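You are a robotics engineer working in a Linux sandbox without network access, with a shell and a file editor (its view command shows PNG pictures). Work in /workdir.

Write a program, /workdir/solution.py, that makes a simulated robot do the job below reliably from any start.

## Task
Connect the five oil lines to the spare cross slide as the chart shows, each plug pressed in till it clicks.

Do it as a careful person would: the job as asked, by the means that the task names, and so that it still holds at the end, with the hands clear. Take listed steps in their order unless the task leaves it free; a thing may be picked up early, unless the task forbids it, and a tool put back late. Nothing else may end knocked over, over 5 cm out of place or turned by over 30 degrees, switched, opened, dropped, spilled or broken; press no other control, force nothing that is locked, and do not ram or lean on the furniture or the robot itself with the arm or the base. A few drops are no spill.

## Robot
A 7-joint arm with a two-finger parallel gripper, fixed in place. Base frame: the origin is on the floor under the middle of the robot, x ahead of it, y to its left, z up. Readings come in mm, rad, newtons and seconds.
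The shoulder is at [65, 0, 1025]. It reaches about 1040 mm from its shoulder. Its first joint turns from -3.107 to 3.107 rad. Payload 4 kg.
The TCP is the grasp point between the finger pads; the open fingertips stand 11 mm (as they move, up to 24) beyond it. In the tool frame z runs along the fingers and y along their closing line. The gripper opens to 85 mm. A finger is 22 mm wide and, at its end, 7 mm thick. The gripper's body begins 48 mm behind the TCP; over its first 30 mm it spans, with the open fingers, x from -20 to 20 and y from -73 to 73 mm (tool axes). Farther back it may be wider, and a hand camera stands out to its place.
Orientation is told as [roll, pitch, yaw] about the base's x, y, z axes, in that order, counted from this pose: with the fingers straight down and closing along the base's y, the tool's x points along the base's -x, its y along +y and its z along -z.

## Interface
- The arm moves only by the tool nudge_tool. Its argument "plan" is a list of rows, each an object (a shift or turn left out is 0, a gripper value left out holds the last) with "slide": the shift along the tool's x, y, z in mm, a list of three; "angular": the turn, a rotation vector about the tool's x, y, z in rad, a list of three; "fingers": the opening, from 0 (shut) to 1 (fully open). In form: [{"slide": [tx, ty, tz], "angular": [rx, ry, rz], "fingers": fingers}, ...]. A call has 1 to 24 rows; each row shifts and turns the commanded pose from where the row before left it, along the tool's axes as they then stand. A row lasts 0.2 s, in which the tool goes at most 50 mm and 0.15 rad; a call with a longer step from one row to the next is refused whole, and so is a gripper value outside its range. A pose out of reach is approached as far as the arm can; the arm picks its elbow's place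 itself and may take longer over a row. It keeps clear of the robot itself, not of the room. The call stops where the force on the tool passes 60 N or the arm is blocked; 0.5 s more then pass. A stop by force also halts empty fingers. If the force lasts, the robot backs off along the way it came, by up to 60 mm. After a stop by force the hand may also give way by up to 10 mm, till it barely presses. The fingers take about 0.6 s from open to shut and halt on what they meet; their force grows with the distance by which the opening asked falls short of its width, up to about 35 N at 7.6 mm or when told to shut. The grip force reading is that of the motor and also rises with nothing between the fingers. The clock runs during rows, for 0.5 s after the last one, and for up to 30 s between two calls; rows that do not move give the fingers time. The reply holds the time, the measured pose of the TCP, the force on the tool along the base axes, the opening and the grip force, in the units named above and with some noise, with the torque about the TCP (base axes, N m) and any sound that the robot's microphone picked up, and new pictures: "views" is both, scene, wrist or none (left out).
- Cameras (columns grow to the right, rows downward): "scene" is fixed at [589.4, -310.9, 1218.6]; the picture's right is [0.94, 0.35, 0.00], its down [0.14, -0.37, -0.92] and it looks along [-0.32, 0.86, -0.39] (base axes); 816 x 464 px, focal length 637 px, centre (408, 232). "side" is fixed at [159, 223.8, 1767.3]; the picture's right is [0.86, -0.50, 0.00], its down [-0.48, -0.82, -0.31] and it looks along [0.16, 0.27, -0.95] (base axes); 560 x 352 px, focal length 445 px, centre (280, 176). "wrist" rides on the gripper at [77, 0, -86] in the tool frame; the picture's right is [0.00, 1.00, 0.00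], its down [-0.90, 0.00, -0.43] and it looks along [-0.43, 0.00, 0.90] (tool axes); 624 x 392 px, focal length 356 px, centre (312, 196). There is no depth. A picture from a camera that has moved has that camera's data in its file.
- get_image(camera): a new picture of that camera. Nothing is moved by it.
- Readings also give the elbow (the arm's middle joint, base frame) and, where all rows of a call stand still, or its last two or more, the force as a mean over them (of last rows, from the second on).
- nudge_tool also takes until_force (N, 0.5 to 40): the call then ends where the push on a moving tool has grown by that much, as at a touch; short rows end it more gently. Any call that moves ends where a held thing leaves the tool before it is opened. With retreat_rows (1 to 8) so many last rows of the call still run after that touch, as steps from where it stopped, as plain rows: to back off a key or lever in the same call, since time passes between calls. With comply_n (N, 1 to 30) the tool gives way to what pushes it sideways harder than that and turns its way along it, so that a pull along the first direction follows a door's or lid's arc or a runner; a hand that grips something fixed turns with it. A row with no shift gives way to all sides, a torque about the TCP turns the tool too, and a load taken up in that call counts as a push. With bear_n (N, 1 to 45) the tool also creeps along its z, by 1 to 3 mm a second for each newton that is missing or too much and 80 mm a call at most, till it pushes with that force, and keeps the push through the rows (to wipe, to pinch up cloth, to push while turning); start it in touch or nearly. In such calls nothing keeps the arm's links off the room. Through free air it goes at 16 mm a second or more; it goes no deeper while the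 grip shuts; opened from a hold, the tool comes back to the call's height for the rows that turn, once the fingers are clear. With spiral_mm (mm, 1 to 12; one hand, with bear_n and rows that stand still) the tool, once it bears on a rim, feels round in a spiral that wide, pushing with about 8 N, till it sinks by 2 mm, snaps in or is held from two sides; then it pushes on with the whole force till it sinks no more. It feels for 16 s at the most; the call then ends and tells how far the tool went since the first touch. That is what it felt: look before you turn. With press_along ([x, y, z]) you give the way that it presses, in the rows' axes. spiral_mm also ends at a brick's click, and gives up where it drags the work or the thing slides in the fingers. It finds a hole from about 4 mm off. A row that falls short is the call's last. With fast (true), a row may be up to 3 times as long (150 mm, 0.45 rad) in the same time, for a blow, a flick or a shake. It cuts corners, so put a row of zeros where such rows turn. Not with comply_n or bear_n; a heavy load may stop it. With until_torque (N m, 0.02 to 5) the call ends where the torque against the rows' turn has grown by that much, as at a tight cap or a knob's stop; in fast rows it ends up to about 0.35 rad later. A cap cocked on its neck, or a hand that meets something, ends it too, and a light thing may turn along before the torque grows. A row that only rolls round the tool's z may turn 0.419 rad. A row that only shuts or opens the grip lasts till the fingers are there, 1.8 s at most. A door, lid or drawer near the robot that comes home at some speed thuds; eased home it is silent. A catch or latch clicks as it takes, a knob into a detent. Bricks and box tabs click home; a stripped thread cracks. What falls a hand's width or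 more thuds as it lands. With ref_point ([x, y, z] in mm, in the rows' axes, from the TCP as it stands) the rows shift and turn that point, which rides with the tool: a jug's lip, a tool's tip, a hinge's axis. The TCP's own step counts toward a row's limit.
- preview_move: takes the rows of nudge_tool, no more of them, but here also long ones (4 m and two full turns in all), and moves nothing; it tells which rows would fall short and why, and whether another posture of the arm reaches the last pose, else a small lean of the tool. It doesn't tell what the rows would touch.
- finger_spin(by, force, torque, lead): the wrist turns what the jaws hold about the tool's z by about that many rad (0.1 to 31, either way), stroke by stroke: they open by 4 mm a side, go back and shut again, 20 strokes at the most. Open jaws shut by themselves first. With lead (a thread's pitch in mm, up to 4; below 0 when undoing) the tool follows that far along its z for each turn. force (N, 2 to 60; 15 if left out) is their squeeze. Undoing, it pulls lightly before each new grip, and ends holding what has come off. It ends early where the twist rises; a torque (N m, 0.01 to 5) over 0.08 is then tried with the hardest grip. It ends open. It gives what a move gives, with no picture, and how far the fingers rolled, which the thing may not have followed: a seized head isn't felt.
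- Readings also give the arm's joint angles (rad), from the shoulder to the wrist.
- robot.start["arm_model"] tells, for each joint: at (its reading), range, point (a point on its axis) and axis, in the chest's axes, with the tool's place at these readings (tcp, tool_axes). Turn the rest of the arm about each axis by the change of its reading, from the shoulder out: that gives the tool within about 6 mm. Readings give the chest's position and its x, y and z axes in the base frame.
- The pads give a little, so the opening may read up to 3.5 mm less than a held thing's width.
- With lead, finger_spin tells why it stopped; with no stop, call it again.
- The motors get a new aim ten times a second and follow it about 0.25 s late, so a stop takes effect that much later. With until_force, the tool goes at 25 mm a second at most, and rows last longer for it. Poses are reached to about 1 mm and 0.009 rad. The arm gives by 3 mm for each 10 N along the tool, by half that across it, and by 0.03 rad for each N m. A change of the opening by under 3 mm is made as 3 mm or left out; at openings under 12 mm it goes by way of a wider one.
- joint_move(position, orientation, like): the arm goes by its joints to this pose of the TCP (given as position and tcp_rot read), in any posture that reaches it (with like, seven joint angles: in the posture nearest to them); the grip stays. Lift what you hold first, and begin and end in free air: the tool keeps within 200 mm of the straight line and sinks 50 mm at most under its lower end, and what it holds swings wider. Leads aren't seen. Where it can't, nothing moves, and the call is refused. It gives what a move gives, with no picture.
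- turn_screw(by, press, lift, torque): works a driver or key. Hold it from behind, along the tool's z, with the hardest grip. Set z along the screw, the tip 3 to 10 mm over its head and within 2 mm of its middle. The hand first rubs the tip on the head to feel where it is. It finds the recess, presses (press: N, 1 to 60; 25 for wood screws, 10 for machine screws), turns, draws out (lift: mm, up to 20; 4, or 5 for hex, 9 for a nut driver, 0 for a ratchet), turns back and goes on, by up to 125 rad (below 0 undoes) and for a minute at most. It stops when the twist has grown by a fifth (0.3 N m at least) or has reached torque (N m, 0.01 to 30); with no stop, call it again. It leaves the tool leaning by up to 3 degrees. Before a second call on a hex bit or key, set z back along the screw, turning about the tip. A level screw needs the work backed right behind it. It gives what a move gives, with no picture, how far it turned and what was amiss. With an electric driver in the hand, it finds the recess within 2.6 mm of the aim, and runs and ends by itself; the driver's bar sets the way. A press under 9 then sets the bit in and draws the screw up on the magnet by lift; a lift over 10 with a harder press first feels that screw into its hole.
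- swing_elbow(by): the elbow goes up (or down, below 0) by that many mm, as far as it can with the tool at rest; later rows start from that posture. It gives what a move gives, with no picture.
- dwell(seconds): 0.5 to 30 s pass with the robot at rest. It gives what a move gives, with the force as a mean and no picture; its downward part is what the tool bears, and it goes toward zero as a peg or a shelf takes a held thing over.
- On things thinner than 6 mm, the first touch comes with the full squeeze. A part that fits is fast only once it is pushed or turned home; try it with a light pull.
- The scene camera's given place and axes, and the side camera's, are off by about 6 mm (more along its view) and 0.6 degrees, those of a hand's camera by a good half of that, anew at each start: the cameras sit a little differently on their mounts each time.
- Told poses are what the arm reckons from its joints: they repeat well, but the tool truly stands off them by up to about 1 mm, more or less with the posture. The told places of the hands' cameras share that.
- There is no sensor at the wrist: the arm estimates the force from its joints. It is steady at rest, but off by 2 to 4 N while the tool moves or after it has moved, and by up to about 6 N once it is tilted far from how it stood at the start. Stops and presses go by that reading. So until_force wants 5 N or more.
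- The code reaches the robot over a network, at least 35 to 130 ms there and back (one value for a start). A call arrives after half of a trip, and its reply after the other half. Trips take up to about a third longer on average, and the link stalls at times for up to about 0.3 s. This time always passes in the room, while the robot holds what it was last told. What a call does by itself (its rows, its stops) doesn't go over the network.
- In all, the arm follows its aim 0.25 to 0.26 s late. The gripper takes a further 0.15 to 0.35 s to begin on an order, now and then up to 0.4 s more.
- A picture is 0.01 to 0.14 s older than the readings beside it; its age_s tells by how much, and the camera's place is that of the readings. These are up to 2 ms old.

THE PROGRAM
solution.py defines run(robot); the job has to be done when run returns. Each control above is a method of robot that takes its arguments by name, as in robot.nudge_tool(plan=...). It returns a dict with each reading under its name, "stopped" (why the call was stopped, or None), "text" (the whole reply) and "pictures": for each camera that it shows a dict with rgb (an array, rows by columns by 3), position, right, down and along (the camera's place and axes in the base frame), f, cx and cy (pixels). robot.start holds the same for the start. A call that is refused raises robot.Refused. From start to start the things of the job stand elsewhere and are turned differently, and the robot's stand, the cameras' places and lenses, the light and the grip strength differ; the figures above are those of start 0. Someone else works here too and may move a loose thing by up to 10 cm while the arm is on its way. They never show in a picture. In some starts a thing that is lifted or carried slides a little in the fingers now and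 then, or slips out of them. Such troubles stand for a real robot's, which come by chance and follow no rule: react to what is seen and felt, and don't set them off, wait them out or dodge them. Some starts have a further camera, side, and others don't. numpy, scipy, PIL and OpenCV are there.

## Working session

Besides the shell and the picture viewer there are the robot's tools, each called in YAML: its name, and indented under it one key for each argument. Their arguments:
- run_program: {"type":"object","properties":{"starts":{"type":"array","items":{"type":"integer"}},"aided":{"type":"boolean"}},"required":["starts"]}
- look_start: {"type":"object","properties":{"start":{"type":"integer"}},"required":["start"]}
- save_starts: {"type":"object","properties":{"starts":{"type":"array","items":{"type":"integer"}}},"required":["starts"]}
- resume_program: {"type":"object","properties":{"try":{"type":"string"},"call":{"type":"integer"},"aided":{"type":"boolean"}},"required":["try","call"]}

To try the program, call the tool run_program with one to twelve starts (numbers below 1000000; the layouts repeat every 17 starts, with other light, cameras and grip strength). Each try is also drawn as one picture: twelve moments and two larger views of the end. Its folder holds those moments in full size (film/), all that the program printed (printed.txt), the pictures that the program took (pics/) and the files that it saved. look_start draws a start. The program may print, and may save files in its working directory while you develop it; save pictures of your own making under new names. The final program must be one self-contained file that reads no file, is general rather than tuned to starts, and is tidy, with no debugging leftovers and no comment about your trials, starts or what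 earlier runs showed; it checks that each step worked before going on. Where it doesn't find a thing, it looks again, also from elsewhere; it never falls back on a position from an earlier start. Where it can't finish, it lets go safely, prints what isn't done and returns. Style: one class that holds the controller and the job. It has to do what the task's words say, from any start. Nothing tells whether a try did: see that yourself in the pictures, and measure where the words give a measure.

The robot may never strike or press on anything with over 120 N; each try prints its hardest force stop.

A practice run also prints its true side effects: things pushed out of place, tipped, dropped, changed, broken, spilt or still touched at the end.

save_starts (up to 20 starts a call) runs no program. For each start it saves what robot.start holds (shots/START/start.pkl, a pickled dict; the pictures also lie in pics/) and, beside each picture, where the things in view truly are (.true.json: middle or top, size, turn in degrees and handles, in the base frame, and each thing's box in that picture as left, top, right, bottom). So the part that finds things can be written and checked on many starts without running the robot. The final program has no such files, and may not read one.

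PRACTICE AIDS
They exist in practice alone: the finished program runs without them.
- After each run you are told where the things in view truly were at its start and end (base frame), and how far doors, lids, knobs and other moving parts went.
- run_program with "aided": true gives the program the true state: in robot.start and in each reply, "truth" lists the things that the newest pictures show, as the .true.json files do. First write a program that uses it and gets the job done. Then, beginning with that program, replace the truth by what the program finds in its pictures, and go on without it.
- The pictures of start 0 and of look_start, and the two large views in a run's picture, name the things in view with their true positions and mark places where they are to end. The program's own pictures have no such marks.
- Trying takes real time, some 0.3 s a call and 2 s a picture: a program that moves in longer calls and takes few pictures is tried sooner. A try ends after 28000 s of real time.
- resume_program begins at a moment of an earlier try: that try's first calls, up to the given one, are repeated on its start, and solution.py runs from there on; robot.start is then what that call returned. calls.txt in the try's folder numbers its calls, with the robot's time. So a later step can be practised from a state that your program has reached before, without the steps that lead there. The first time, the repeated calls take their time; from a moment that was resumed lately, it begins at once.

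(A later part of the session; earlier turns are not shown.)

```bash
cd /workdir && ls && wc -l parts/*.py && cat build.sh && cat parts/00_head.py
```

```text
base.py
build.sh
dev.py
dv.py
e10.py
e11.py
e12.py
e13.py
e6.py
e7.py
e8.py
e9.py
ed.py
er.py
job.py
last.sh
lay.py
log.sh
mont.py
old
p1.py
p2.py
p3.py
p4.py
parts
parts_027
pics
plates.pkl
res.py
runs
shots
show.py
solution.py
start0
t1.py
t10.py
t11.py
t12.py
t13.py
t14.py
t15.py
t16.py
t2.py
t20.py
t21.py
t22.py
t23.py
t24.py
t25.py
t26.py
t27.py
t28.py
t3.py
t30.py
t31.py
t32.py
t33.py
t34.py
t35.py
t36.py
t5.py
t6.py
t7.py
t8.py
t9.py
tmp
  203 parts/00_head.py
  166 parts/10_arm.py
  157 parts/20_cam.py
  140 parts/30_plug.py
   53 parts/35_chart.py
  341 parts/40_plan.py
  281 parts/50_act.py
   51 parts/90_dbg.py
 1392 total
#!/bin/bash
cat parts/[0-8]*.py > job.py
cat job.py parts/90_dbg.py $1 > solution.py
"""Connects five oil lines between a manifold and a cross slide. Units: mm, rad, N."""
from itertools import product
from types import SimpleNamespace

import cv2
import numpy as np
from scipy.optimize import least_squares
from scipy.spatial.transform import Rotation

COLOURS = ('red', 'blue', 'yellow', 'green', 'white')
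LINE_LENGTH = 290.0
# In this order no plug has to go in between two others, and the hand has a free side at each port.
PORT_ORDER = 'E3D45C2BA1'
ATTEMPTS = 8  # per port
DETOUR = 4.0  # what it costs, in units of risk, to lay a plug down elsewhere first

# Plate frame: origin on the bench under port 3, u from port 1 to port 5, v toward the slide.
PORTS = {'1': (-72, 0), '2': (-36, 0), '3': (0, 0), '4': (36, 0), '5': (72, 0),
         'A': (-95, 80), 'B': (-52, 130), 'C': (0, 80), 'D': (52, 130), 'E': (95, 80)}
RIM = 49.0  # height of the sockets' rims over the bench
BENCH_GUESS = 740.0
# Plate, manifold, slide, slide base, knob and feed pipe: u from, u to, v from, v to, height.
BLOCKS = [(-145, 145, -34, 166, 10), (-96, 96, -28, 14, 38), (-118, 118, 53, 148, 38),
          (-135, 135, 70, 130, 22), (118, 143, 93, 107, 37), (-132, -96, -11, -3, 26)]

# The chart's sheet leans back. Its diagram's ports count from the foot's middle, right and up.
SHEET_WIDTH, SHEET_HEIGHT, SHEET_LEAN = 420.0, 305.0, np.radians(30)
DIAGRAM = {port: (0.9 * u - 84, 1.115 * v + 68) for port, (u, v) in PORTS.items()}

# A plug along its axis, from the middle of its body: stem tip, body ends, boot end.
TIP, BODY, BOOT = 27.0, 14.0, 22.0
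BODY_RADIUS, LYING_HEIGHT = 8.8, 8.0
HOVER = TIP + 12  # a carried plug arrives with its middle this high over the rim
HANGING = 335.0  # a level plug held this high lifts the other plug clear
LANDING = 300.0  # a line's other plug is set down this far from the first port
# Places at which to tap for a bore, along the hand's plane and across it, likeliest first.
TAPS = np.array(sorted(((2 * i + j % 2, 1.7 * j) for i in range(-3, 4) for j in range(-2, 3)),
                       key=lambda tap: tap[0] ** 2 + 2 * tap[1] ** 2)[:19])
# Hue from and to (each fading over the given degrees), and the saturation of full colour.
PAINTS = {'red': (-12, 8, 14, 8, 0.55), 'yellow': (44, 5, 62, 10, 0.65), 'green': (115, 15, 150, 15, 0.45),
          'blue': (216, 3, 232, 10, 0.6), 'brass': (33, 8, 52, 10, 0.42)}

UP = np.array([0.0, 0.0, 1.0])
TOOL_DOWN = np.diag([-1.0, 1.0, -1.0])
CAMERA_PLACE = np.array([77.0, 0.0, -86.0])
CAMERA_AXES = np.array([[0, -0.902, -0.4318], [1, 0, 0], [0, -0.4318, 0.902]])
UPPER_ARM, FOREARM, WRIST_TO_TCP = 421.0, 314.4, 309.5
MAST_AZIMUTH = 1.5  # beyond it the upper arm comes near the robot's mast


def unit(v):
    v = np.asarray(v, float)
    return v / np.linalg.norm(v, axis=-1, keepdims=True)


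def dot(a, b):
    return np.sum(a * b, axis=-1)


def wrap(angle):
    return (angle + np.pi) % (2 * np.pi) - np.pi


def level(azimuth):
    """The horizontal unit vector with this azimuth."""
    return np.stack([np.cos(azimuth), np.sin(azimuth), np.zeros_like(azimuth, float)], -1)


def azimuth_of(v):
    return np.arctan2(v[..., 1], v[..., 0])


def turn(vector):
    return Rotation.from_rotvec(vector).as_matrix()


def attitude_of(rot):
    """A tool rotation as its lean from straight down (about x and y) and its spin about the vertical."""
    lean = unit(np.cross(-UP, rot[:, 2]) + (1e-9, 0, 0)) * np.arccos(np.clip(-rot[2, 2], -1, 1))
    return lean + UP * azimuth_of((turn(-lean) @ rot @ TOOL_DOWN)[:, 0])


def rotation_of(attitude):
    return turn(attitude * (1, 1, 0)) @ turn(attitude * UP) @ TOOL_DOWN


def ramp(x, low, high):
    return np.clip((x - low) / (high - low), 0, 1)


def project(view, points):
    """Pixel places (pixel centres at whole numbers) of points in the base frame."""
    p = (points - view.place) @ view.axes
    return view.f * p[..., :2] / np.maximum(p[..., 2:], 1.0) + view.centre


def on_plane(view, pixels, z):
    """Where the rays through these pixels meet the horizontal plane at height z."""
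    p = (np.asarray(pixels, float) - view.centre) / view.f
    ray = p @ view.axes[:, :2].T + view.axes[:, 2]
    return view.place + ray * (z - view.place[2]) / np.minimum(ray[..., 2:], -1e-6)


def sample(image, pixels):
    """The image's values at pixel places of any shape; zero outside the picture."""
    count = pixels.size // 2
    flat = np.resize(pixels.astype(np.float32), (count // 1024 + 1, 1024, 2))
    values = cv2.remap(image, flat, None, cv2.INTER_LINEAR).reshape(-1, *image.shape[2:])
    return values[:count].reshape(pixels.shape[:-1] + image.shape[2:])


def follow(points, place, way, length):
    """Traces a line through a cloud of its points. Yields how far it got, the place and the direction."""
    missed = 0
    for distance in range(8, length, 8):
        ahead = place + 8 * way
        offsets = points - ahead
        near = offsets[(np.linalg.norm(offsets, axis=1) < 7 + 2 * missed) & (abs(offsets @ way) < 4)]
        missed = 0 if len(near) > 3 else missed + 1
        if missed > 3:
            return
        if not missed:
            ahead = ahead + near.mean(0)
            way = unit(way + 2 * unit(ahead - place))
            yield distance, ahead, way
        place = ahead


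def plug_template():
    """Probes round a plug's outline. Each row: place along and across the axis, outward step in
    the picture, bulge of the end face, weight on the plug's colour and weight on brass."""
    rows = []

    def edge(places, gap, weights):
        for (along, across, normal, bulge), side in product(places, (-1, 1)):
            step = gap * side * np.array(normal)
            rows.append([along, across + step[0], step[1], bulge,
                         *(-side * np.array(weights) / len(places))])

    sides = [(a, s * BODY_RADIUS, (s, 0), 0) for a in np.linspace(-11, 11, 6) for s in (-1, 1)]
    ends = [(e * (BODY - 0.5), b, (0, e), e * np.sqrt(BODY_RADIUS ** 2 - b * b) * 0.9)
            for e in (-1, 1) for b in (-6, -5, 5, 6)]
    stem = [(a, s * 3, (s, 0), 0) for a in (19, 21, 24) for s in (-1, 1)]
    for gap in (1.3, 3.0):
        edge(sides, gap, (0.16, 0))
        edge(ends, gap, (0.08, 0))
        edge([(TIP, b, (0, 1), 2.5) for b in (-1, 1)], gap, (0, 0.04))
    edge(stem, 1.5, (0, 0.16))
    rows += [[a, b, 0, 0, 0.12 / 6, 0] for a in (-7, 0, 7) for b in (-3, 3)]
    rows += [[a, 0, 0, 0, 0, 0.05] for a in (18, 20.5)]
    rows += [[-BOOT + 2.5, 0, 0, 0, -0.08, -0.12], [-BOOT - 2.5, 0, 0, 0, 0.06, 0]]
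    return np.array(rows, np.float32)


TEMPLATE = plug_template()
ROUGH = np.array([[-8, 0, 0, 0, 0.25, 0], [8, 0, 0, 0, 0.25, 0], [0, 14, 0, 0, -0.2, 0], [0, -14, 0, 0, -0.2, 0],
                  [19, 0, 0, 0, 0, 0.3], [24, 0, 0, 0, 0, 0.2], [22, 8, 0, 0, 0, -0.15],
                  [22, -8, 0, 0, 0, -0.15], [-19, 0, 0, 0, -0.15, -0.15]], np.float32)


def hand_boxes(opening):
    """The hand as boxes in the tool frame, mirrored in y: lower and upper corners. The first is the
    space between the pads, the next two are the fingers, and the others include a margin."""
    w = opening / 2
    return np.array([
        [(-11, -w, -14), (11, w, 24.3)], [(-11, w, -14), (11, w + 7, 24.3)], [(-8, w, -17), (8, w + 14.5, 17.5)],
        [(-18, w, -42), (18, w + 35, -15)], [(-23, -9, -108), (23, 71, -36)], [(-55, -9, -125), (-24, 19, -82)],
        [(30, -9, -121), (103, 17, -81)], [(-42, -9, -160), (42, 42, -100)], [(-48, -9, -166), (82, 49, -139)],
        [(-50, -9, -350), (50, 50, -160)]], np.float32)


def box_distances(boxes, pos, rot, points, ignored=0):
    """For each tool pose and hand box, the distance of the nearest point but the ignored few."""
    result = np.full((len(pos), len(boxes)), 99.0)
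    for i in range(len(pos)):
        p = ((points - pos[i]) @ rot[i]).astype(np.float32)
        p[:, 1] = abs(p[:, 1])
        p = p[(abs(p[:, 0] - 25) < 95) & (p[:, 1] < 85) & (p[:, 2] < 40), None]
        if len(p) > ignored:
            out = np.maximum(boxes[:, 0] - p, p - boxes[:, 1])
            distances = np.linalg.norm(np.maximum(out, 0), axis=-1) + np.minimum(out.max(-1), 0)
            result[i] = np.partition(distances, ignored, 0)[ignored]
    return result


def make_grasp(tilt, flip, depth=6.5):
    """The tool's axes in a plug's frame (stem, left, up), and the plug's stem and centre in the tool's.
    The fingers stand at the tilt to the stem, with the camera on the stem's side or (flip -1) the
    line's, and their tips reach by depth past the plug's axis."""
    sin, cos = np.sin(tilt), np.cos(tilt)
    x, z = np.array([sin, 0, cos]), np.array([cos, 0, -sin])
    contact = (min(depth * sin / cos, (22 - depth * cos) / sin) - depth * cos / sin) / 2
    corner = np.array([-max(contact, 22 * sin - 12.5), 0, -depth])
    axes = np.column_stack([flip * x, [0, -flip, 0], z])
    return SimpleNamespace(tilt=tilt, flip=flip, axes=axes, stem=axes[0], centre=(24.3 * z - 11 * x - corner) @ axes)


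def tool_poses(grasp, centres, angles):
    """The tool's poses that put a grasped plug at these centres, with rows of heading, dip and roll."""
    rot = Rotation.from_euler('ZYX', angles).as_matrix() @ grasp.axes
    return centres - rot @ grasp.centre, rot
```

```bash
cd /workdir && cat parts/10_arm.py parts/20_cam.py
```

```text
class OilLineJob:
    """The arm's controller, the picture analysis and the job itself."""

    def __init__(self, robot):
        self.robot = robot
        self.clicked = False
        self.note(robot.start)
        model = robot.start['arm_model']
        self.shoulder = robot.start['chest position'] + np.array(
            [*model['point'][0][:2], model['point'][1][2]])
        self.limits = np.array(model['range'])
        self.random = np.random.default_rng(0)
        self.mount_error = np.zeros(6)
        self.origin = np.array([0.0, 0.0, BENCH_GUESS])
        self.plate_axes = np.eye(3)
        self.chart_stand = None
        self.lines = None
        self.seated = set()
        self.expected = {}
        self.clutter = {}
        self.failures = 0

    # ------------------------------------------------------------------ arm

    def note(self, reply):
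        """Keeps a reply's readings and tells whether its call ran to the end."""
        self.reply = reply
        self.pos = np.array(reply['position'], float)
        self.rot = Rotation.from_euler('xyz', reply['tcp_rot']).as_matrix() @ TOOL_DOWN
        self.joints = np.array(reply['joint angles'], float)
        self.force = np.array(reply['contact_force'], float)
        self.clicked |= 'snap' in str(reply.get('heard')) or 'click' in str(reply.get('heard'))
        return not reply['stopped'] and not any(key.startswith('out of reach') for key in reply)

    def rows_through(self, poses, step, angle):
        """Rows that lead from the present pose through these (position, rotation) pairs."""
        rows, pos, rot = [], self.pos, self.rot
        for goal, goal_rot in poses:
            spin = Rotation.from_matrix(rot.T @ goal_rot).as_rotvec()
            count = int(max(np.linalg.norm(goal - pos) / step, np.linalg.norm(spin) / angle)) + 1
            for i in range(count):
                slide = (goal - pos) @ rot @ turn(spin * i / count) / count
                rows.append({'slide': slide.tolist(), 'angular': (spin / count).tolist()})
            pos, rot = goal, goal_rot
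        return rows

    def send(self, rows, **options):
        return all(self.note(self.robot.nudge_tool(plan=rows[i:i + 24], **options))
                   for i in range(0, len(rows), 24))

    def move(self, *poses, step=40.0, angle=0.14, opening=None, **options):
        rows = self.rows_through(poses, step, angle)
        if opening is not None:
            rows[0]['fingers'] = opening / 85
        return self.send(rows, **options)

    def shift(self, offset, step=20.0, **options):
        return self.move((self.pos + offset, self.rot), step=step, **options)

    def set_fingers(self, opening):
        if abs(self.reply['opening'] - opening) > 1:
            self.send([{'fingers': opening / 85}])

    def in_reach(self, *poses):
        rows = self.rows_through(poses, 4000.0, 7.0)
        return 'every row is in reach' in self.robot.preview_move(plan=rows)['text']

    def glide(self, pos, rot, **options):
        """Goes straight to a pose if the whole way is in reach and clear; tells whether it did."""
        share = np.linspace(0, 1, 13)[1:, None]
        way = (self.pos + share * (pos - self.pos),
               self.rot @ turn(share * Rotation.from_matrix(self.rot.T @ rot).as_rotvec()))
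        return (self.best_posture(*way)[1] > 0.08 and self.hazard(*way, 85).max() < 0.5
                and self.in_reach(*zip(*way)) and self.move((pos, rot), **options))

    def posture(self, pos, rot):
        """Joint angles, elbow up and wrist pitched forward, for tool poses of any batch shape."""
        tool_x, tool_z = rot[..., 0], rot[..., 2]
        wrist = pos - WRIST_TO_TCP * tool_z - self.shoulder
        azimuth, span = azimuth_of(wrist), np.linalg.norm(wrist, axis=-1)
        elbow = np.arccos(np.clip((span ** 2 - UPPER_ARM ** 2 - FOREARM ** 2)
                                  / (2 * UPPER_ARM * FOREARM), -1, 1))
        lean = np.arccos(wrist[..., 2] / span) - np.arctan2(
            FOREARM * np.sin(elbow), UPPER_ARM + FOREARM * np.cos(elbow))
        forearm = (level(azimuth) * np.sin(lean + elbow)[..., None]
                   + UP * np.cos(lean + elbow)[..., None])
        side = level(azimuth + np.pi / 2)
        hinge = unit(np.cross(forearm, tool_z) + 1e-6 * side)
        roll = -np.arctan2(dot(np.cross(side, hinge), forearm), dot(side, hinge))
        pitch = np.arccos(np.clip(dot(forearm, tool_z), -1, 1))
        rest_x = np.cross(tool_z, hinge)
        spin = -np.arctan2(dot(np.cross(rest_x, tool_x), tool_z), dot(rest_x, tool_x))
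        return np.stack([azimuth, lean, 0 * lean, elbow, roll, pitch, spin], -1)

    def strain(self, pos, rot):
        """For each tool pose, 0 if the arm takes it with ease, up to 10 if it cannot."""
        joints = self.posture(pos, rot)
        room = np.min([joints[:, 3] - 0.33, *(self.limits[[1, 3, 5], 1] - joints[:, [1, 3, 5]]).T], 0)
        return 10 * ramp(room, 0.2, 0.05) ** 2

    def best_posture(self, pos, rot):
        """Start joints for a path of poses, and the margin that it keeps from the joints' limits."""
        path = self.posture(pos, rot)
        best = None
        for flip in (0, 1):
            joints = path.copy()
            joints[:, 5] *= 1 - 2 * flip
            joints[:, [4, 6]] = np.unwrap(wrap(path[:, [4, 6]] + np.pi * flip), axis=0)
            margin = np.minimum(joints - self.limits[:, 0], self.limits[:, 1] - joints).min(0)
            rank = margin.min() + 0.05 * margin[[4, 6]].min()
            if best is None or rank > best[0]:
                best = rank, joints[0], margin.min()
        return best[1:]

    def outward(self, point, spin):
        """The attitude in which the hand reaches farthest at this point."""
        return 0.8 * level(azimuth_of(point - self.shoulder) - np.pi / 2) + spin * UP

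    def overhead(self, pos, rot):
        """A pose in reach, over or near this one, from which the hand can swing over all on the bench."""
        attitude = attitude_of(rot)
        for share in (0, 0.3, 0.6, 1):
            rot = rotation_of(attitude + share * (self.outward(pos, attitude[2]) - attitude))
            wrist = pos - WRIST_TO_TCP * rot[:, 2] - self.shoulder
            wrist[2] = max(wrist[2], self.origin[2] + 270 + WRIST_TO_TCP - self.shoulder[2])
            wrist[:2] *= min(1, np.sqrt(700 ** 2 - min(wrist[2], 650) ** 2) / np.hypot(*wrist[:2]))
            high = self.shoulder + wrist + WRIST_TO_TCP * rot[:, 2]
            if self.strain(high[None], rot[None])[0] == 0:
                break
        return high, rot

    def rise(self):
        high, rot = self.overhead(self.pos, self.rot)
        if high[2] - self.pos[2] > 15:
            self.move((high, rot), step=35.0)

    def swing_to(self, pos, rot, joints):
        """Goes by the joints to a pose high over the bench; tells whether it got there."""
        angles = Rotation.from_matrix(rot @ TOOL_DOWN).as_euler('xyz')
        try:
            return self.note(self.robot.joint_move(
                position=pos.tolist(), orientation=angles.tolist(), like=joints.tolist()))
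        except self.robot.Refused:
            return False

    def go_home(self):
        """Brings the hand upright in front of the robot, away from its mast."""
        self.rise()
        if self.joints[0] > MAST_AZIMUTH:
            back = turn(-0.5 * UP)
            self.glide(self.shoulder + back @ (self.pos - self.shoulder), back @ self.rot)
        azimuth = min(azimuth_of(self.pos - self.shoulder), 1.1)
        home = self.shoulder + 430 * level(azimuth) + 60 * UP
        upright = turn(UP * (azimuth + np.pi)) @ TOOL_DOWN
        return self.swing_to(home, upright, self.posture(home, upright)) or self.glide(home, upright)

    def travel(self, pos, rot, joints=None):
        """Takes the empty hand to a pose from above, in a posture near the given joints."""
        over = self.overhead(pos, rot)
        if joints is None:
            joints = self.best_posture(over[0][None], over[1][None])[0]
        self.rise()
        arrived = self.swing_to(*over, joints) or (
            self.go_home() and (self.swing_to(*over, joints) or self.glide(*over)))
        return arrived and self.move((pos, rot), step=35.0)

    # -------------------------------------------------------------- cameras

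    def view_of(self, picture):
        """A picture with its colour cast taken out, and the geometry of its camera."""
        image = picture['rgb'].astype(np.float32) / 255
        pixels = image[::3, ::3].reshape(-1, 3)
        high, low = pixels.max(1), pixels.min(1)
        grey = pixels[(high > 0.12) & (high < 0.92) & (high - low < 0.3 * high)]
        if len(grey) > 100:
            image /= np.median(grey / grey.mean(1, keepdims=True), 0)
        axes = np.column_stack([picture[key] for key in ('right', 'down', 'along')])
        return SimpleNamespace(image=image, place=np.array(picture['position'], float), axes=axes,
                               f=picture['f'], centre=np.array([picture['cx'], picture['cy']]) - 0.5)

    @staticmethod
    def remounted(view, error):
        """The view as seen from where the hand camera really sits."""
        return SimpleNamespace(**{**vars(view), 'place': view.place + view.axes @ error[:3],
                                  'axes': view.axes @ turn(error[3:])})

    def snapshot(self):
        picture = self.robot.get_image(camera='wrist')['pictures']['wrist']
        return self.remounted(self.view_of(picture), self.mount_error)

    def look(self, target, distance, left=0.0, outward=0.0, spin=0.0, unlike=()):
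        """A view of the target from above. The line of sight leans to the left and outward by these
        slopes, or by the nearest ones that the arm can take and that are unlike the given views'."""
        azimuth = azimuth_of(target - self.shoulder)
        change = np.mgrid[-0.6:0.61:0.1, -0.6:0.81:0.1].reshape(2, -1).T
        slopes = change + (left, outward)
        along = unit(slopes @ level(azimuth + np.array([np.pi / 2, 0])) - UP)
        down = unit(np.cross(along, level(azimuth + spin - np.pi / 2)))
        rot = np.stack([np.cross(down, along), down, along], -1) @ CAMERA_AXES.T
        pos = target - distance * along - rot @ CAMERA_PLACE
        pos -= along * (np.maximum(self.origin[2] + 40 + 185 * bool(self.seated) - pos[:, 2], 0) / -along[:, 2])[:, None]
        joints = self.posture(pos, rot)
        strain = (np.maximum(joints[:, 0] - MAST_AZIMUTH, 0) * 4 + 3 * (abs(joints[:, 3] - 1.35) > 1)
                  + self.hazard(pos, rot, 85))
        for view in unlike:
            strain += 2 * ramp(np.linalg.norm(along - view.axes[:, 2], axis=1), 0.5, 0.1)
        best = np.argmin(strain + np.linalg.norm(change, axis=1))
        if not self.glide(pos[best], rot[best], opening=85):
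            self.travel(pos[best], rot[best])
            self.set_fingers(85)
        return self.snapshot()

    def look_round(self, target):
        """Three close views of the target from different sides."""
        views = []
        for lean in ((0.45, 0), (0, 0.5), (-0.45, 0)):
            views.append(self.look(target, 300, *lean, unlike=views))
        return views

    def climb(self, score, start, spread):
        """Maximises a score over rows of parameters by a narrowing random search."""
        best, scatter = start, spread * np.eye(len(start))
        for _ in range(16):
            tries = best + self.random.normal(size=(160, len(start))) @ scatter
            steps = tries[np.argsort(-score(tries))[:20]] - best
            scatter = np.linalg.cholesky(steps.T @ steps / 20 + 0.01 * np.eye(len(start))).T
            best = best + steps.mean(0)
        return best, score(best[None])[0]

    # ---------------------------------------------------------------- plate

    def at(self, u, v, height=0.0):
        return self.origin + self.plate_axes @ [u, v, height]

    def rim(self, port):
        return self.at(*PORTS[port], RIM)

    def match_ports(self, view):
        """Fits the pattern of the ten sockets to a view's brass spots: (score, port 3, heading)."""
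        hsv = cv2.cvtColor(cv2.GaussianBlur(view.image, (0, 0), 0.8), cv2.COLOR_RGB2HSV)
        brass = (abs(hsv[..., 0] - 40) < 15) & (hsv[..., 1] > 0.35) & (hsv[..., 2] > 0.15)
        _, _, stats, centres = cv2.connectedComponentsWithStats(brass.astype(np.uint8))
        spots = on_plane(view, centres[1:], self.origin[2] + RIM - 4)
        scale = (spots - view.place) @ view.axes[:, 2] / view.f
        size = stats[1:, 2:4].max(1) * scale
        spots = spots[(size > 7) & (size < 36) & (stats[1:, 4] * scale ** 2 > 40)
                      & (np.hypot(*spots.T[:2]) < 1200)][:60]
        spots = spots[:, 0] + 1j * spots[:, 1]
        pattern = np.array([complex(*place) for place in PORTS.values()])
        best = 0.0, None, None
        for a, b in zip(*np.nonzero(np.triu(abs(pattern[:, None] - pattern) > 70))):
            factors = (spots - spots[:, None]) / (pattern[b] - pattern[a])
            for i, j in np.argwhere(abs(abs(factors) - 1) < 0.12):
                placed = spots[i] + factors[i, j] * (pattern - pattern[a])
                score = np.clip(1 - (abs(placed[:, None] - spots).min(1) / 12) ** 2, 0, 1).sum()
                if score > best[0]:
                    best = score, placed[2], np.angle(factors[i, j])
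        return best

    def place_plate(self, views):
        """Takes the plate's place from the view that shows its sockets best, if any does."""
        score, port, heading = max(map(self.match_ports, views), key=lambda match: match[0])
        if score > 5.5:
            self.origin[:2] = port.real, port.imag
            self.plate_axes = turn(UP * heading)
        return score > 5.5

    @staticmethod
    def bore_pixel(view, guess):
        """The pixel at the middle of the socket's bore near this point, or None."""
        steps = np.arange(-14, 14.01, 0.25)
        x, y = np.meshgrid(steps, steps)
        points = guess + np.stack([x, y, 0 * x], -1)
        patch = sample(view.image, project(view, points))
        brass = np.clip(patch[..., :2].mean(-1) - patch[..., 2], 0, None)
        brass = np.clip(brass / max(np.percentile(brass, 85), 0.05), 0, 1)
        radius = np.hypot(x, y)[28:-28, 28:-28]
        ring, hole = (radius > 5) & (radius < 7), radius < 3.6
        fit = cv2.filter2D(brass, -1, ring / ring.sum() - hole / hole.sum())[28:-28, 28:-28]
        if fit.max() < 0.45:
            return None
        weight = np.clip(fit - 0.8 * fit.max(), 0, None)
        return project(view, np.average(points[28:-28, 28:-28], (0, 1), weight))

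    def adjust(self, views):
        """Solves for the plate's pose and the hand camera's mounting from the sockets' bores."""
        pattern = np.array([(*place, RIM - 0.8) for place in PORTS.values()])
        seen = [(i, port, self.bore_pixel(self.remounted(view, self.mount_error), self.at(*port)))
                for i, view in enumerate(views) for port in pattern]
        seen = [entry for entry in seen if entry[2] is not None]
        if len(seen) < 5 * len(views):
            return False

        def misfit(x):
            arm_errors = x[10:].reshape(-1, 3)
            cameras = [self.remounted(view, x[4:10]) for view in views]
            pixels = [project(cameras[i], x[:3] + turn(UP * x[3]) @ port + arm_errors[i]) - pixel
                      for i, port, pixel in seen]
            return np.concatenate([np.ravel(pixels) / 0.2, x[4:7] / 3, x[7:10] / 0.007, x[10:] / 0.5])

        start = np.r_[self.origin, azimuth_of(self.plate_axes[:, 0]), self.mount_error, np.zeros(3 * len(views))]
        fit = least_squares(misfit, start, loss='soft_l1', x_scale='jac')
        if np.median(abs(fit.fun)) > 3:
            return False
        self.origin, self.plate_axes, self.mount_error = fit.x[:3], turn(UP * fit.x[3]), fit.x[4:10]
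        return True

    def find_plate(self):
        """Finds the sockets, coarsely in any view and then exactly with the hand camera."""
        found = self.place_plate(map(self.view_of, self.robot.start['pictures'].values()))
        for azimuth in np.radians([45, 0, 90, -45, 135, -90]):
            spot = self.at(0, 60) if found else np.array([0, 0, BENCH_GUESS]) + 550 * level(azimuth)
            self.mount_error = np.zeros(6)
            view = self.look(spot, 400)
            found = self.place_plate([view])
            if found and self.adjust([view]):
                views = [self.look(self.at(0, 55, RIM), 250, *lean) for lean in (
                    (0.5, 0.1, 0), (0.1, 0, 0.9), (0, 0.45, 0), (-0.1, 0, -0.9), (-0.5, 0.1, 0))]
                views = [self.remounted(view, -self.mount_error) for view in views] + [view]
                if self.adjust(views) and self.adjust(views):
                    return
        raise RuntimeError('the plate with the sockets was not found')
```

```bash
cd /workdir && cat parts/30_plug.py parts/35_chart.py
```

```text
    # ---------------------------------------------------------------- plugs

    def local(self, points):
        return (points - self.origin) @ self.plate_axes

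    def ground(self, points, margin=0.0):
        """The height of the bench, the plate or its fittings under these points."""
        u, v, _ = np.moveaxis(self.local(points), -1, 0)
        height = np.zeros_like(u)
        for u0, u1, v0, v1, top in BLOCKS:
            inside = (u > u0 - margin) & (u < u1 + margin) & (v > v0 - margin) & (v < v1 + margin)
            height = np.maximum(height, inside * top)
        for port_u, port_v in PORTS.values():
            height = np.maximum(height, RIM * (np.hypot(u - port_u, v - port_v) < 10 + margin))
        return self.origin[2] + height

    def paint(self, view, colour, distance):
        """How surely each pixel shows this colour, for things at about this distance."""
        if colour == 'white':
            pale = cv2.GaussianBlur(view.image.min(2), (0, 0), 0.7)
            size = int(26 * view.f / distance) | 1
            around = cv2.morphologyEx(view.image.max(2), cv2.MORPH_OPEN, np.ones((size, size), np.uint8))
            return ramp(pale / (around + 0.04), 1.2, 1.9) * ramp(pale / (view.image.max(2) + 0.01), 0.65, 0.8)
        hue, saturation, value = cv2.split(
            cv2.cvtColor(cv2.GaussianBlur(view.image, (0, 0), 0.7), cv2.COLOR_RGB2HSV))
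        hue = (hue + 60) % 360 - 60
        low, low_fade, high, high_fade, full = PAINTS[colour]
        paint = (ramp(hue, low - low_fade, low) * ramp(hue, high + high_fade, high)
                 * ramp(saturation, 0.35 * full, full) * ramp(value, 0.05, 0.12))
        if colour == 'blue':  # the plate is blue too, but duller
            pixels = np.stack(np.meshgrid(*map(np.arange, hue.shape[::-1])), -1)
            low, high = self.origin[2] + np.array([5, BLOCKS[1][4] - 1])
            on_plate = ((self.ground(on_plane(view, pixels, low), 6) > low)
                        & (self.ground(on_plane(view, pixels, high), -2) < high))
            chroma = saturation * value
            shades = chroma[on_plate & (abs(hue - 216) < 10) & (saturation > 0.25)]
            if len(shades) > 1500:
                paint[on_plate] *= ramp(chroma[on_plate] / np.percentile(shades, 70), 1.1, 1.45)
        return paint

    def painted(self, views, colour, near):
        """The views, each with maps of a plug's colour, bridged under crossing lines, and of brass."""
        result = []
        for view in views:
            distance = np.linalg.norm(near - view.place)
            disc = cv2.getStructuringElement(cv2.MORPH_ELLIPSE, (int(8 * view.f / distance) | 1,) * 2)
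            body, value = self.paint(view, colour, distance), view.image.max(2)
            bright = ramp(value / (cv2.morphologyEx(value, cv2.MORPH_CLOSE, disc) + 0.01), 0.55, 0.75)
            body = np.maximum(body, bright * cv2.morphologyEx(body, cv2.MORPH_CLOSE, disc))
            result.append(SimpleNamespace(**vars(view), maps=np.dstack([body, self.paint(view, 'brass', distance)])))
        return result

    @staticmethod
    def in_sight(view, points):
        """Which points lie in the picture and clear of the open fingers."""
        offset = abs((project(view, points) - view.centre) / view.centre)
        x, y, z = np.moveaxis((points - view.place) @ view.axes, -1, 0)
        return (offset.max(-1) < 0.96) & ((y < 0.13 * z) | (abs(x) < 0.3 * z))

    def plug_score(self, views, centres, stems, template=TEMPLATE):
        """How well plugs with these centres and stem directions fit the views; 1 is perfect."""
        along, across, outward, bulge = template.T[:4, :, None]
        total, seen = 0, 0
        for view in views:
            sight = unit(centres - view.place)
            side = unit(np.cross(stems, sight) + 1e-9)
            forward = np.cross(sight, side)
            slant = abs(dot(stems, sight))[:, None, None]
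            points = (centres[:, None] + along * stems[:, None] + across * side[:, None]
                      + (outward + bulge * slant) * forward[:, None])
            visible = self.in_sight(view, centres)
            total += visible * np.einsum('nkc,kc->n', sample(view.maps, project(view, points)), template[:, 4:])
            seen += visible
        return total / np.maximum(seen, min(2, len(views)))

    def refine_plug(self, views, centre, stem, spread=3.0, lying=False):
        """The best fitting plug near this one; a lying one is kept flat on the bench."""
        def pose(x):
            free = [1, 1, not lying]
            return x[:, :3] * free + lying * UP * (self.origin[2] + LYING_HEIGHT), unit(x[:, 3:] * free)

        best, score = self.climb(lambda x: self.plug_score(views, *pose(x)), np.r_[centre, 20 * stem], spread)
        centres, stems = pose(best[None])
        return SimpleNamespace(centre=centres[0], stem=stems[0], lying=lying, score=score, pinch=False, slack=0)

    def settle_plug(self, views, centre, stem):
        """Refines a plug's pose, and lays it exactly flat if it rests on the bench."""
        plug = self.refine_plug(views, centre, stem)
        height = plug.centre[2] - self.origin[2] - LYING_HEIGHT
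        if -5 < height < 2.5 and abs(plug.stem[2]) < 0.12:
            flat = self.refine_plug(views, plug.centre, plug.stem, 1.0, lying=True)
            if flat.score > plug.score - (0.15 if height < 0 else 0.04):
                return flat
        return plug

    def find_plugs(self, views, colour, near, radius):
        """The loose plugs of a colour round a place, best first. One view finds lying ones only."""
        views = self.painted(views, colour, near)
        lying = len(views) == 1
        steps = np.arange(-radius, radius, 4.0)
        heights = self.origin[2] + LYING_HEIGHT + np.arange(0, 1 if lying else 76, 5.0)
        spots = np.stack(np.meshgrid(near[0] + steps, near[1] + steps, heights), -1).reshape(-1, 3)
        evidence, seen = np.ones(len(spots)), 0
        for view in views:
            scale = view.f / np.linalg.norm(near - view.place)
            solid = cv2.GaussianBlur(view.maps[..., 0], (0, 0), 4 * scale)
            stem_near = cv2.dilate(view.maps[..., 1], np.ones((int(48 * scale),) * 2, np.uint8))
            visible = self.in_sight(view, spots)
            values = sample(solid * (0.5 + 0.5 * stem_near), project(view, spots))
            evidence = np.where(visible, np.minimum(evidence, values), evidence)
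            seen += visible
        evidence *= seen >= min(2, len(views))
        spots = spots[np.argsort(-evidence)[:min(1500, (evidence > 0.35).sum())]]
        spots = spots[spots[:, 2] > self.ground(spots, -3) + 4]
        stems = np.concatenate([level(np.linspace(0, 2 * np.pi, count, False)) * np.cos(dip) - UP * np.sin(dip)
                                for dip, count in ((0, 24), (0.45, 18), (0.9, 12), (1.35, 5), (-0.45, 18))
                                if dip == 0 or not lying])
        centres, stems = np.repeat(spots, len(stems), 0), np.tile(stems, (len(spots), 1))
        if not len(centres):
            return []
        rough = np.concatenate([self.plug_score(views, centres[i:i + 4000], stems[i:i + 4000], ROUGH)
                                for i in range(0, len(centres), 4000)])
        keep = np.argsort(-rough)[:5000]
        centres, stems = centres[keep], stems[keep]
        scores = self.plug_score(views, centres, stems)
        plugs = []
        for _ in range(8):
            if scores.max() < 0.25:
                break
            i = np.argmax(scores)
            plug = (self.refine_plug(views, centres[i], stems[i], lying=True) if lying
                    else self.settle_plug(views, centres[i], stems[i]))
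            scores[(np.linalg.norm(centres - centres[i], axis=1) < 12) & (stems @ stems[i] > 0.5)] = 0
            if plug.score > 0.6:
                scores[np.linalg.norm(centres - plug.centre, axis=1) < 16] = 0
            plugs.append(plug)
        plugs.sort(key=lambda plug: -plug.score)
        return [plug for i, plug in enumerate(plugs) if plug.score > 0.2
                and all(np.linalg.norm(plug.centre - other.centre) > 16 for other in plugs[:i])]

    # ---------------------------------------------------------------- chart

    def on_sheet(self, stands, places):
        """Base-frame points of places on the sheet, for rows of stands (u, v, 200 * heading)."""
        heading = azimuth_of(self.plate_axes[:, 0]) + stands[:, 2:] / 200
        rise = np.cos(SHEET_LEAN) * UP + np.sin(SHEET_LEAN) * level(heading + np.pi / 2)
        foot = self.origin + stands[:, None, :2] @ self.plate_axes[:, :2].T
        return foot + places[:, :1] * level(heading) + places[:, 1:] * rise

    def find_sheet(self, view):
        """The stand at which the sheet's outline best fits a bright area, and how well."""
        pale = view.image.min(2)
        pale = cv2.GaussianBlur(cv2.morphologyEx(pale, cv2.MORPH_CLOSE, np.ones((9, 9), np.uint8)), (0, 0), 1)
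        across, up = np.linspace(-0.45, 0.45, 8) * SHEET_WIDTH, np.linspace(0.05, 0.95, 6) * SHEET_HEIGHT
        outline = np.array([(x, y, 0, n) for x in across for y, n in ((0, 1), (SHEET_HEIGHT, -1))]
                           + [(-n * SHEET_WIDTH / 2, y, n, 0) for y in up for n in (-1, 1)])

        def contrast(stands, gap):
            inside, outside = (
                sample(pale, project(view, self.on_sheet(stands, outline[:, :2] + step * outline[:, 2:])))
                for step in (gap, -gap))
            return ((outside > 0) * np.clip((inside - outside) / (inside + 0.05), -0.2, 0.5)).mean(1) * 2

        stands = np.mgrid[-300:300:14.0, 130:480:14.0, -130:131:13.0].reshape(3, -1).T
        stand = stands[np.argmax(contrast(stands, 14))]
        return self.climb(lambda x: contrast(x, 2) + contrast(x, 5), stand, 6.0)

    def read_diagram(self, view, stand):
        """Each colour's two ports, as the diagram's strokes join them; None if they are unclear."""
        pairs = [a + b for a in '12345' for b in 'ABCDE']
        strokes = np.array([np.linspace(DIAGRAM[a], DIAGRAM[b], 20)[3:-3] for a, b in pairs])
        pixels = project(view, self.on_sheet(stand[None], strokes.reshape(-1, 2))).reshape(25, -1, 2)
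        lines = {}
        for colour in ('red', 'blue', 'yellow', 'green'):
            paint = cv2.dilate(self.paint(view, colour, 500), np.ones((3, 3), np.uint8))
            cover = sample(paint, pixels).mean(1)
            if cover.max() < 0.45 or np.sort(cover)[-2] > 0.8 * cover.max():
                return None
            lines[colour] = pairs[np.argmax(cover)]
        lines['white'] = ''.join(port for port in PORTS if port not in ''.join(lines.values()))
        return lines if len(lines['white']) == 2 else None

    def read_chart(self):
        """Finds the chart behind the slide and reads which line joins which ports."""
        for u, v, outward in ((0, 240, 0.3), (0, 280, 0.5), (-150, 260, 0.4), (150, 260, 0.4)):
            view = self.look(self.at(u, v, 60), 580, outward=outward)
            stand, contrast = self.find_sheet(view)
            self.lines = self.read_diagram(view, stand) if contrast > 0.7 else None
            if self.lines:
                self.chart_stand = stand
                return
        raise RuntimeError('the chart could not be read')
```

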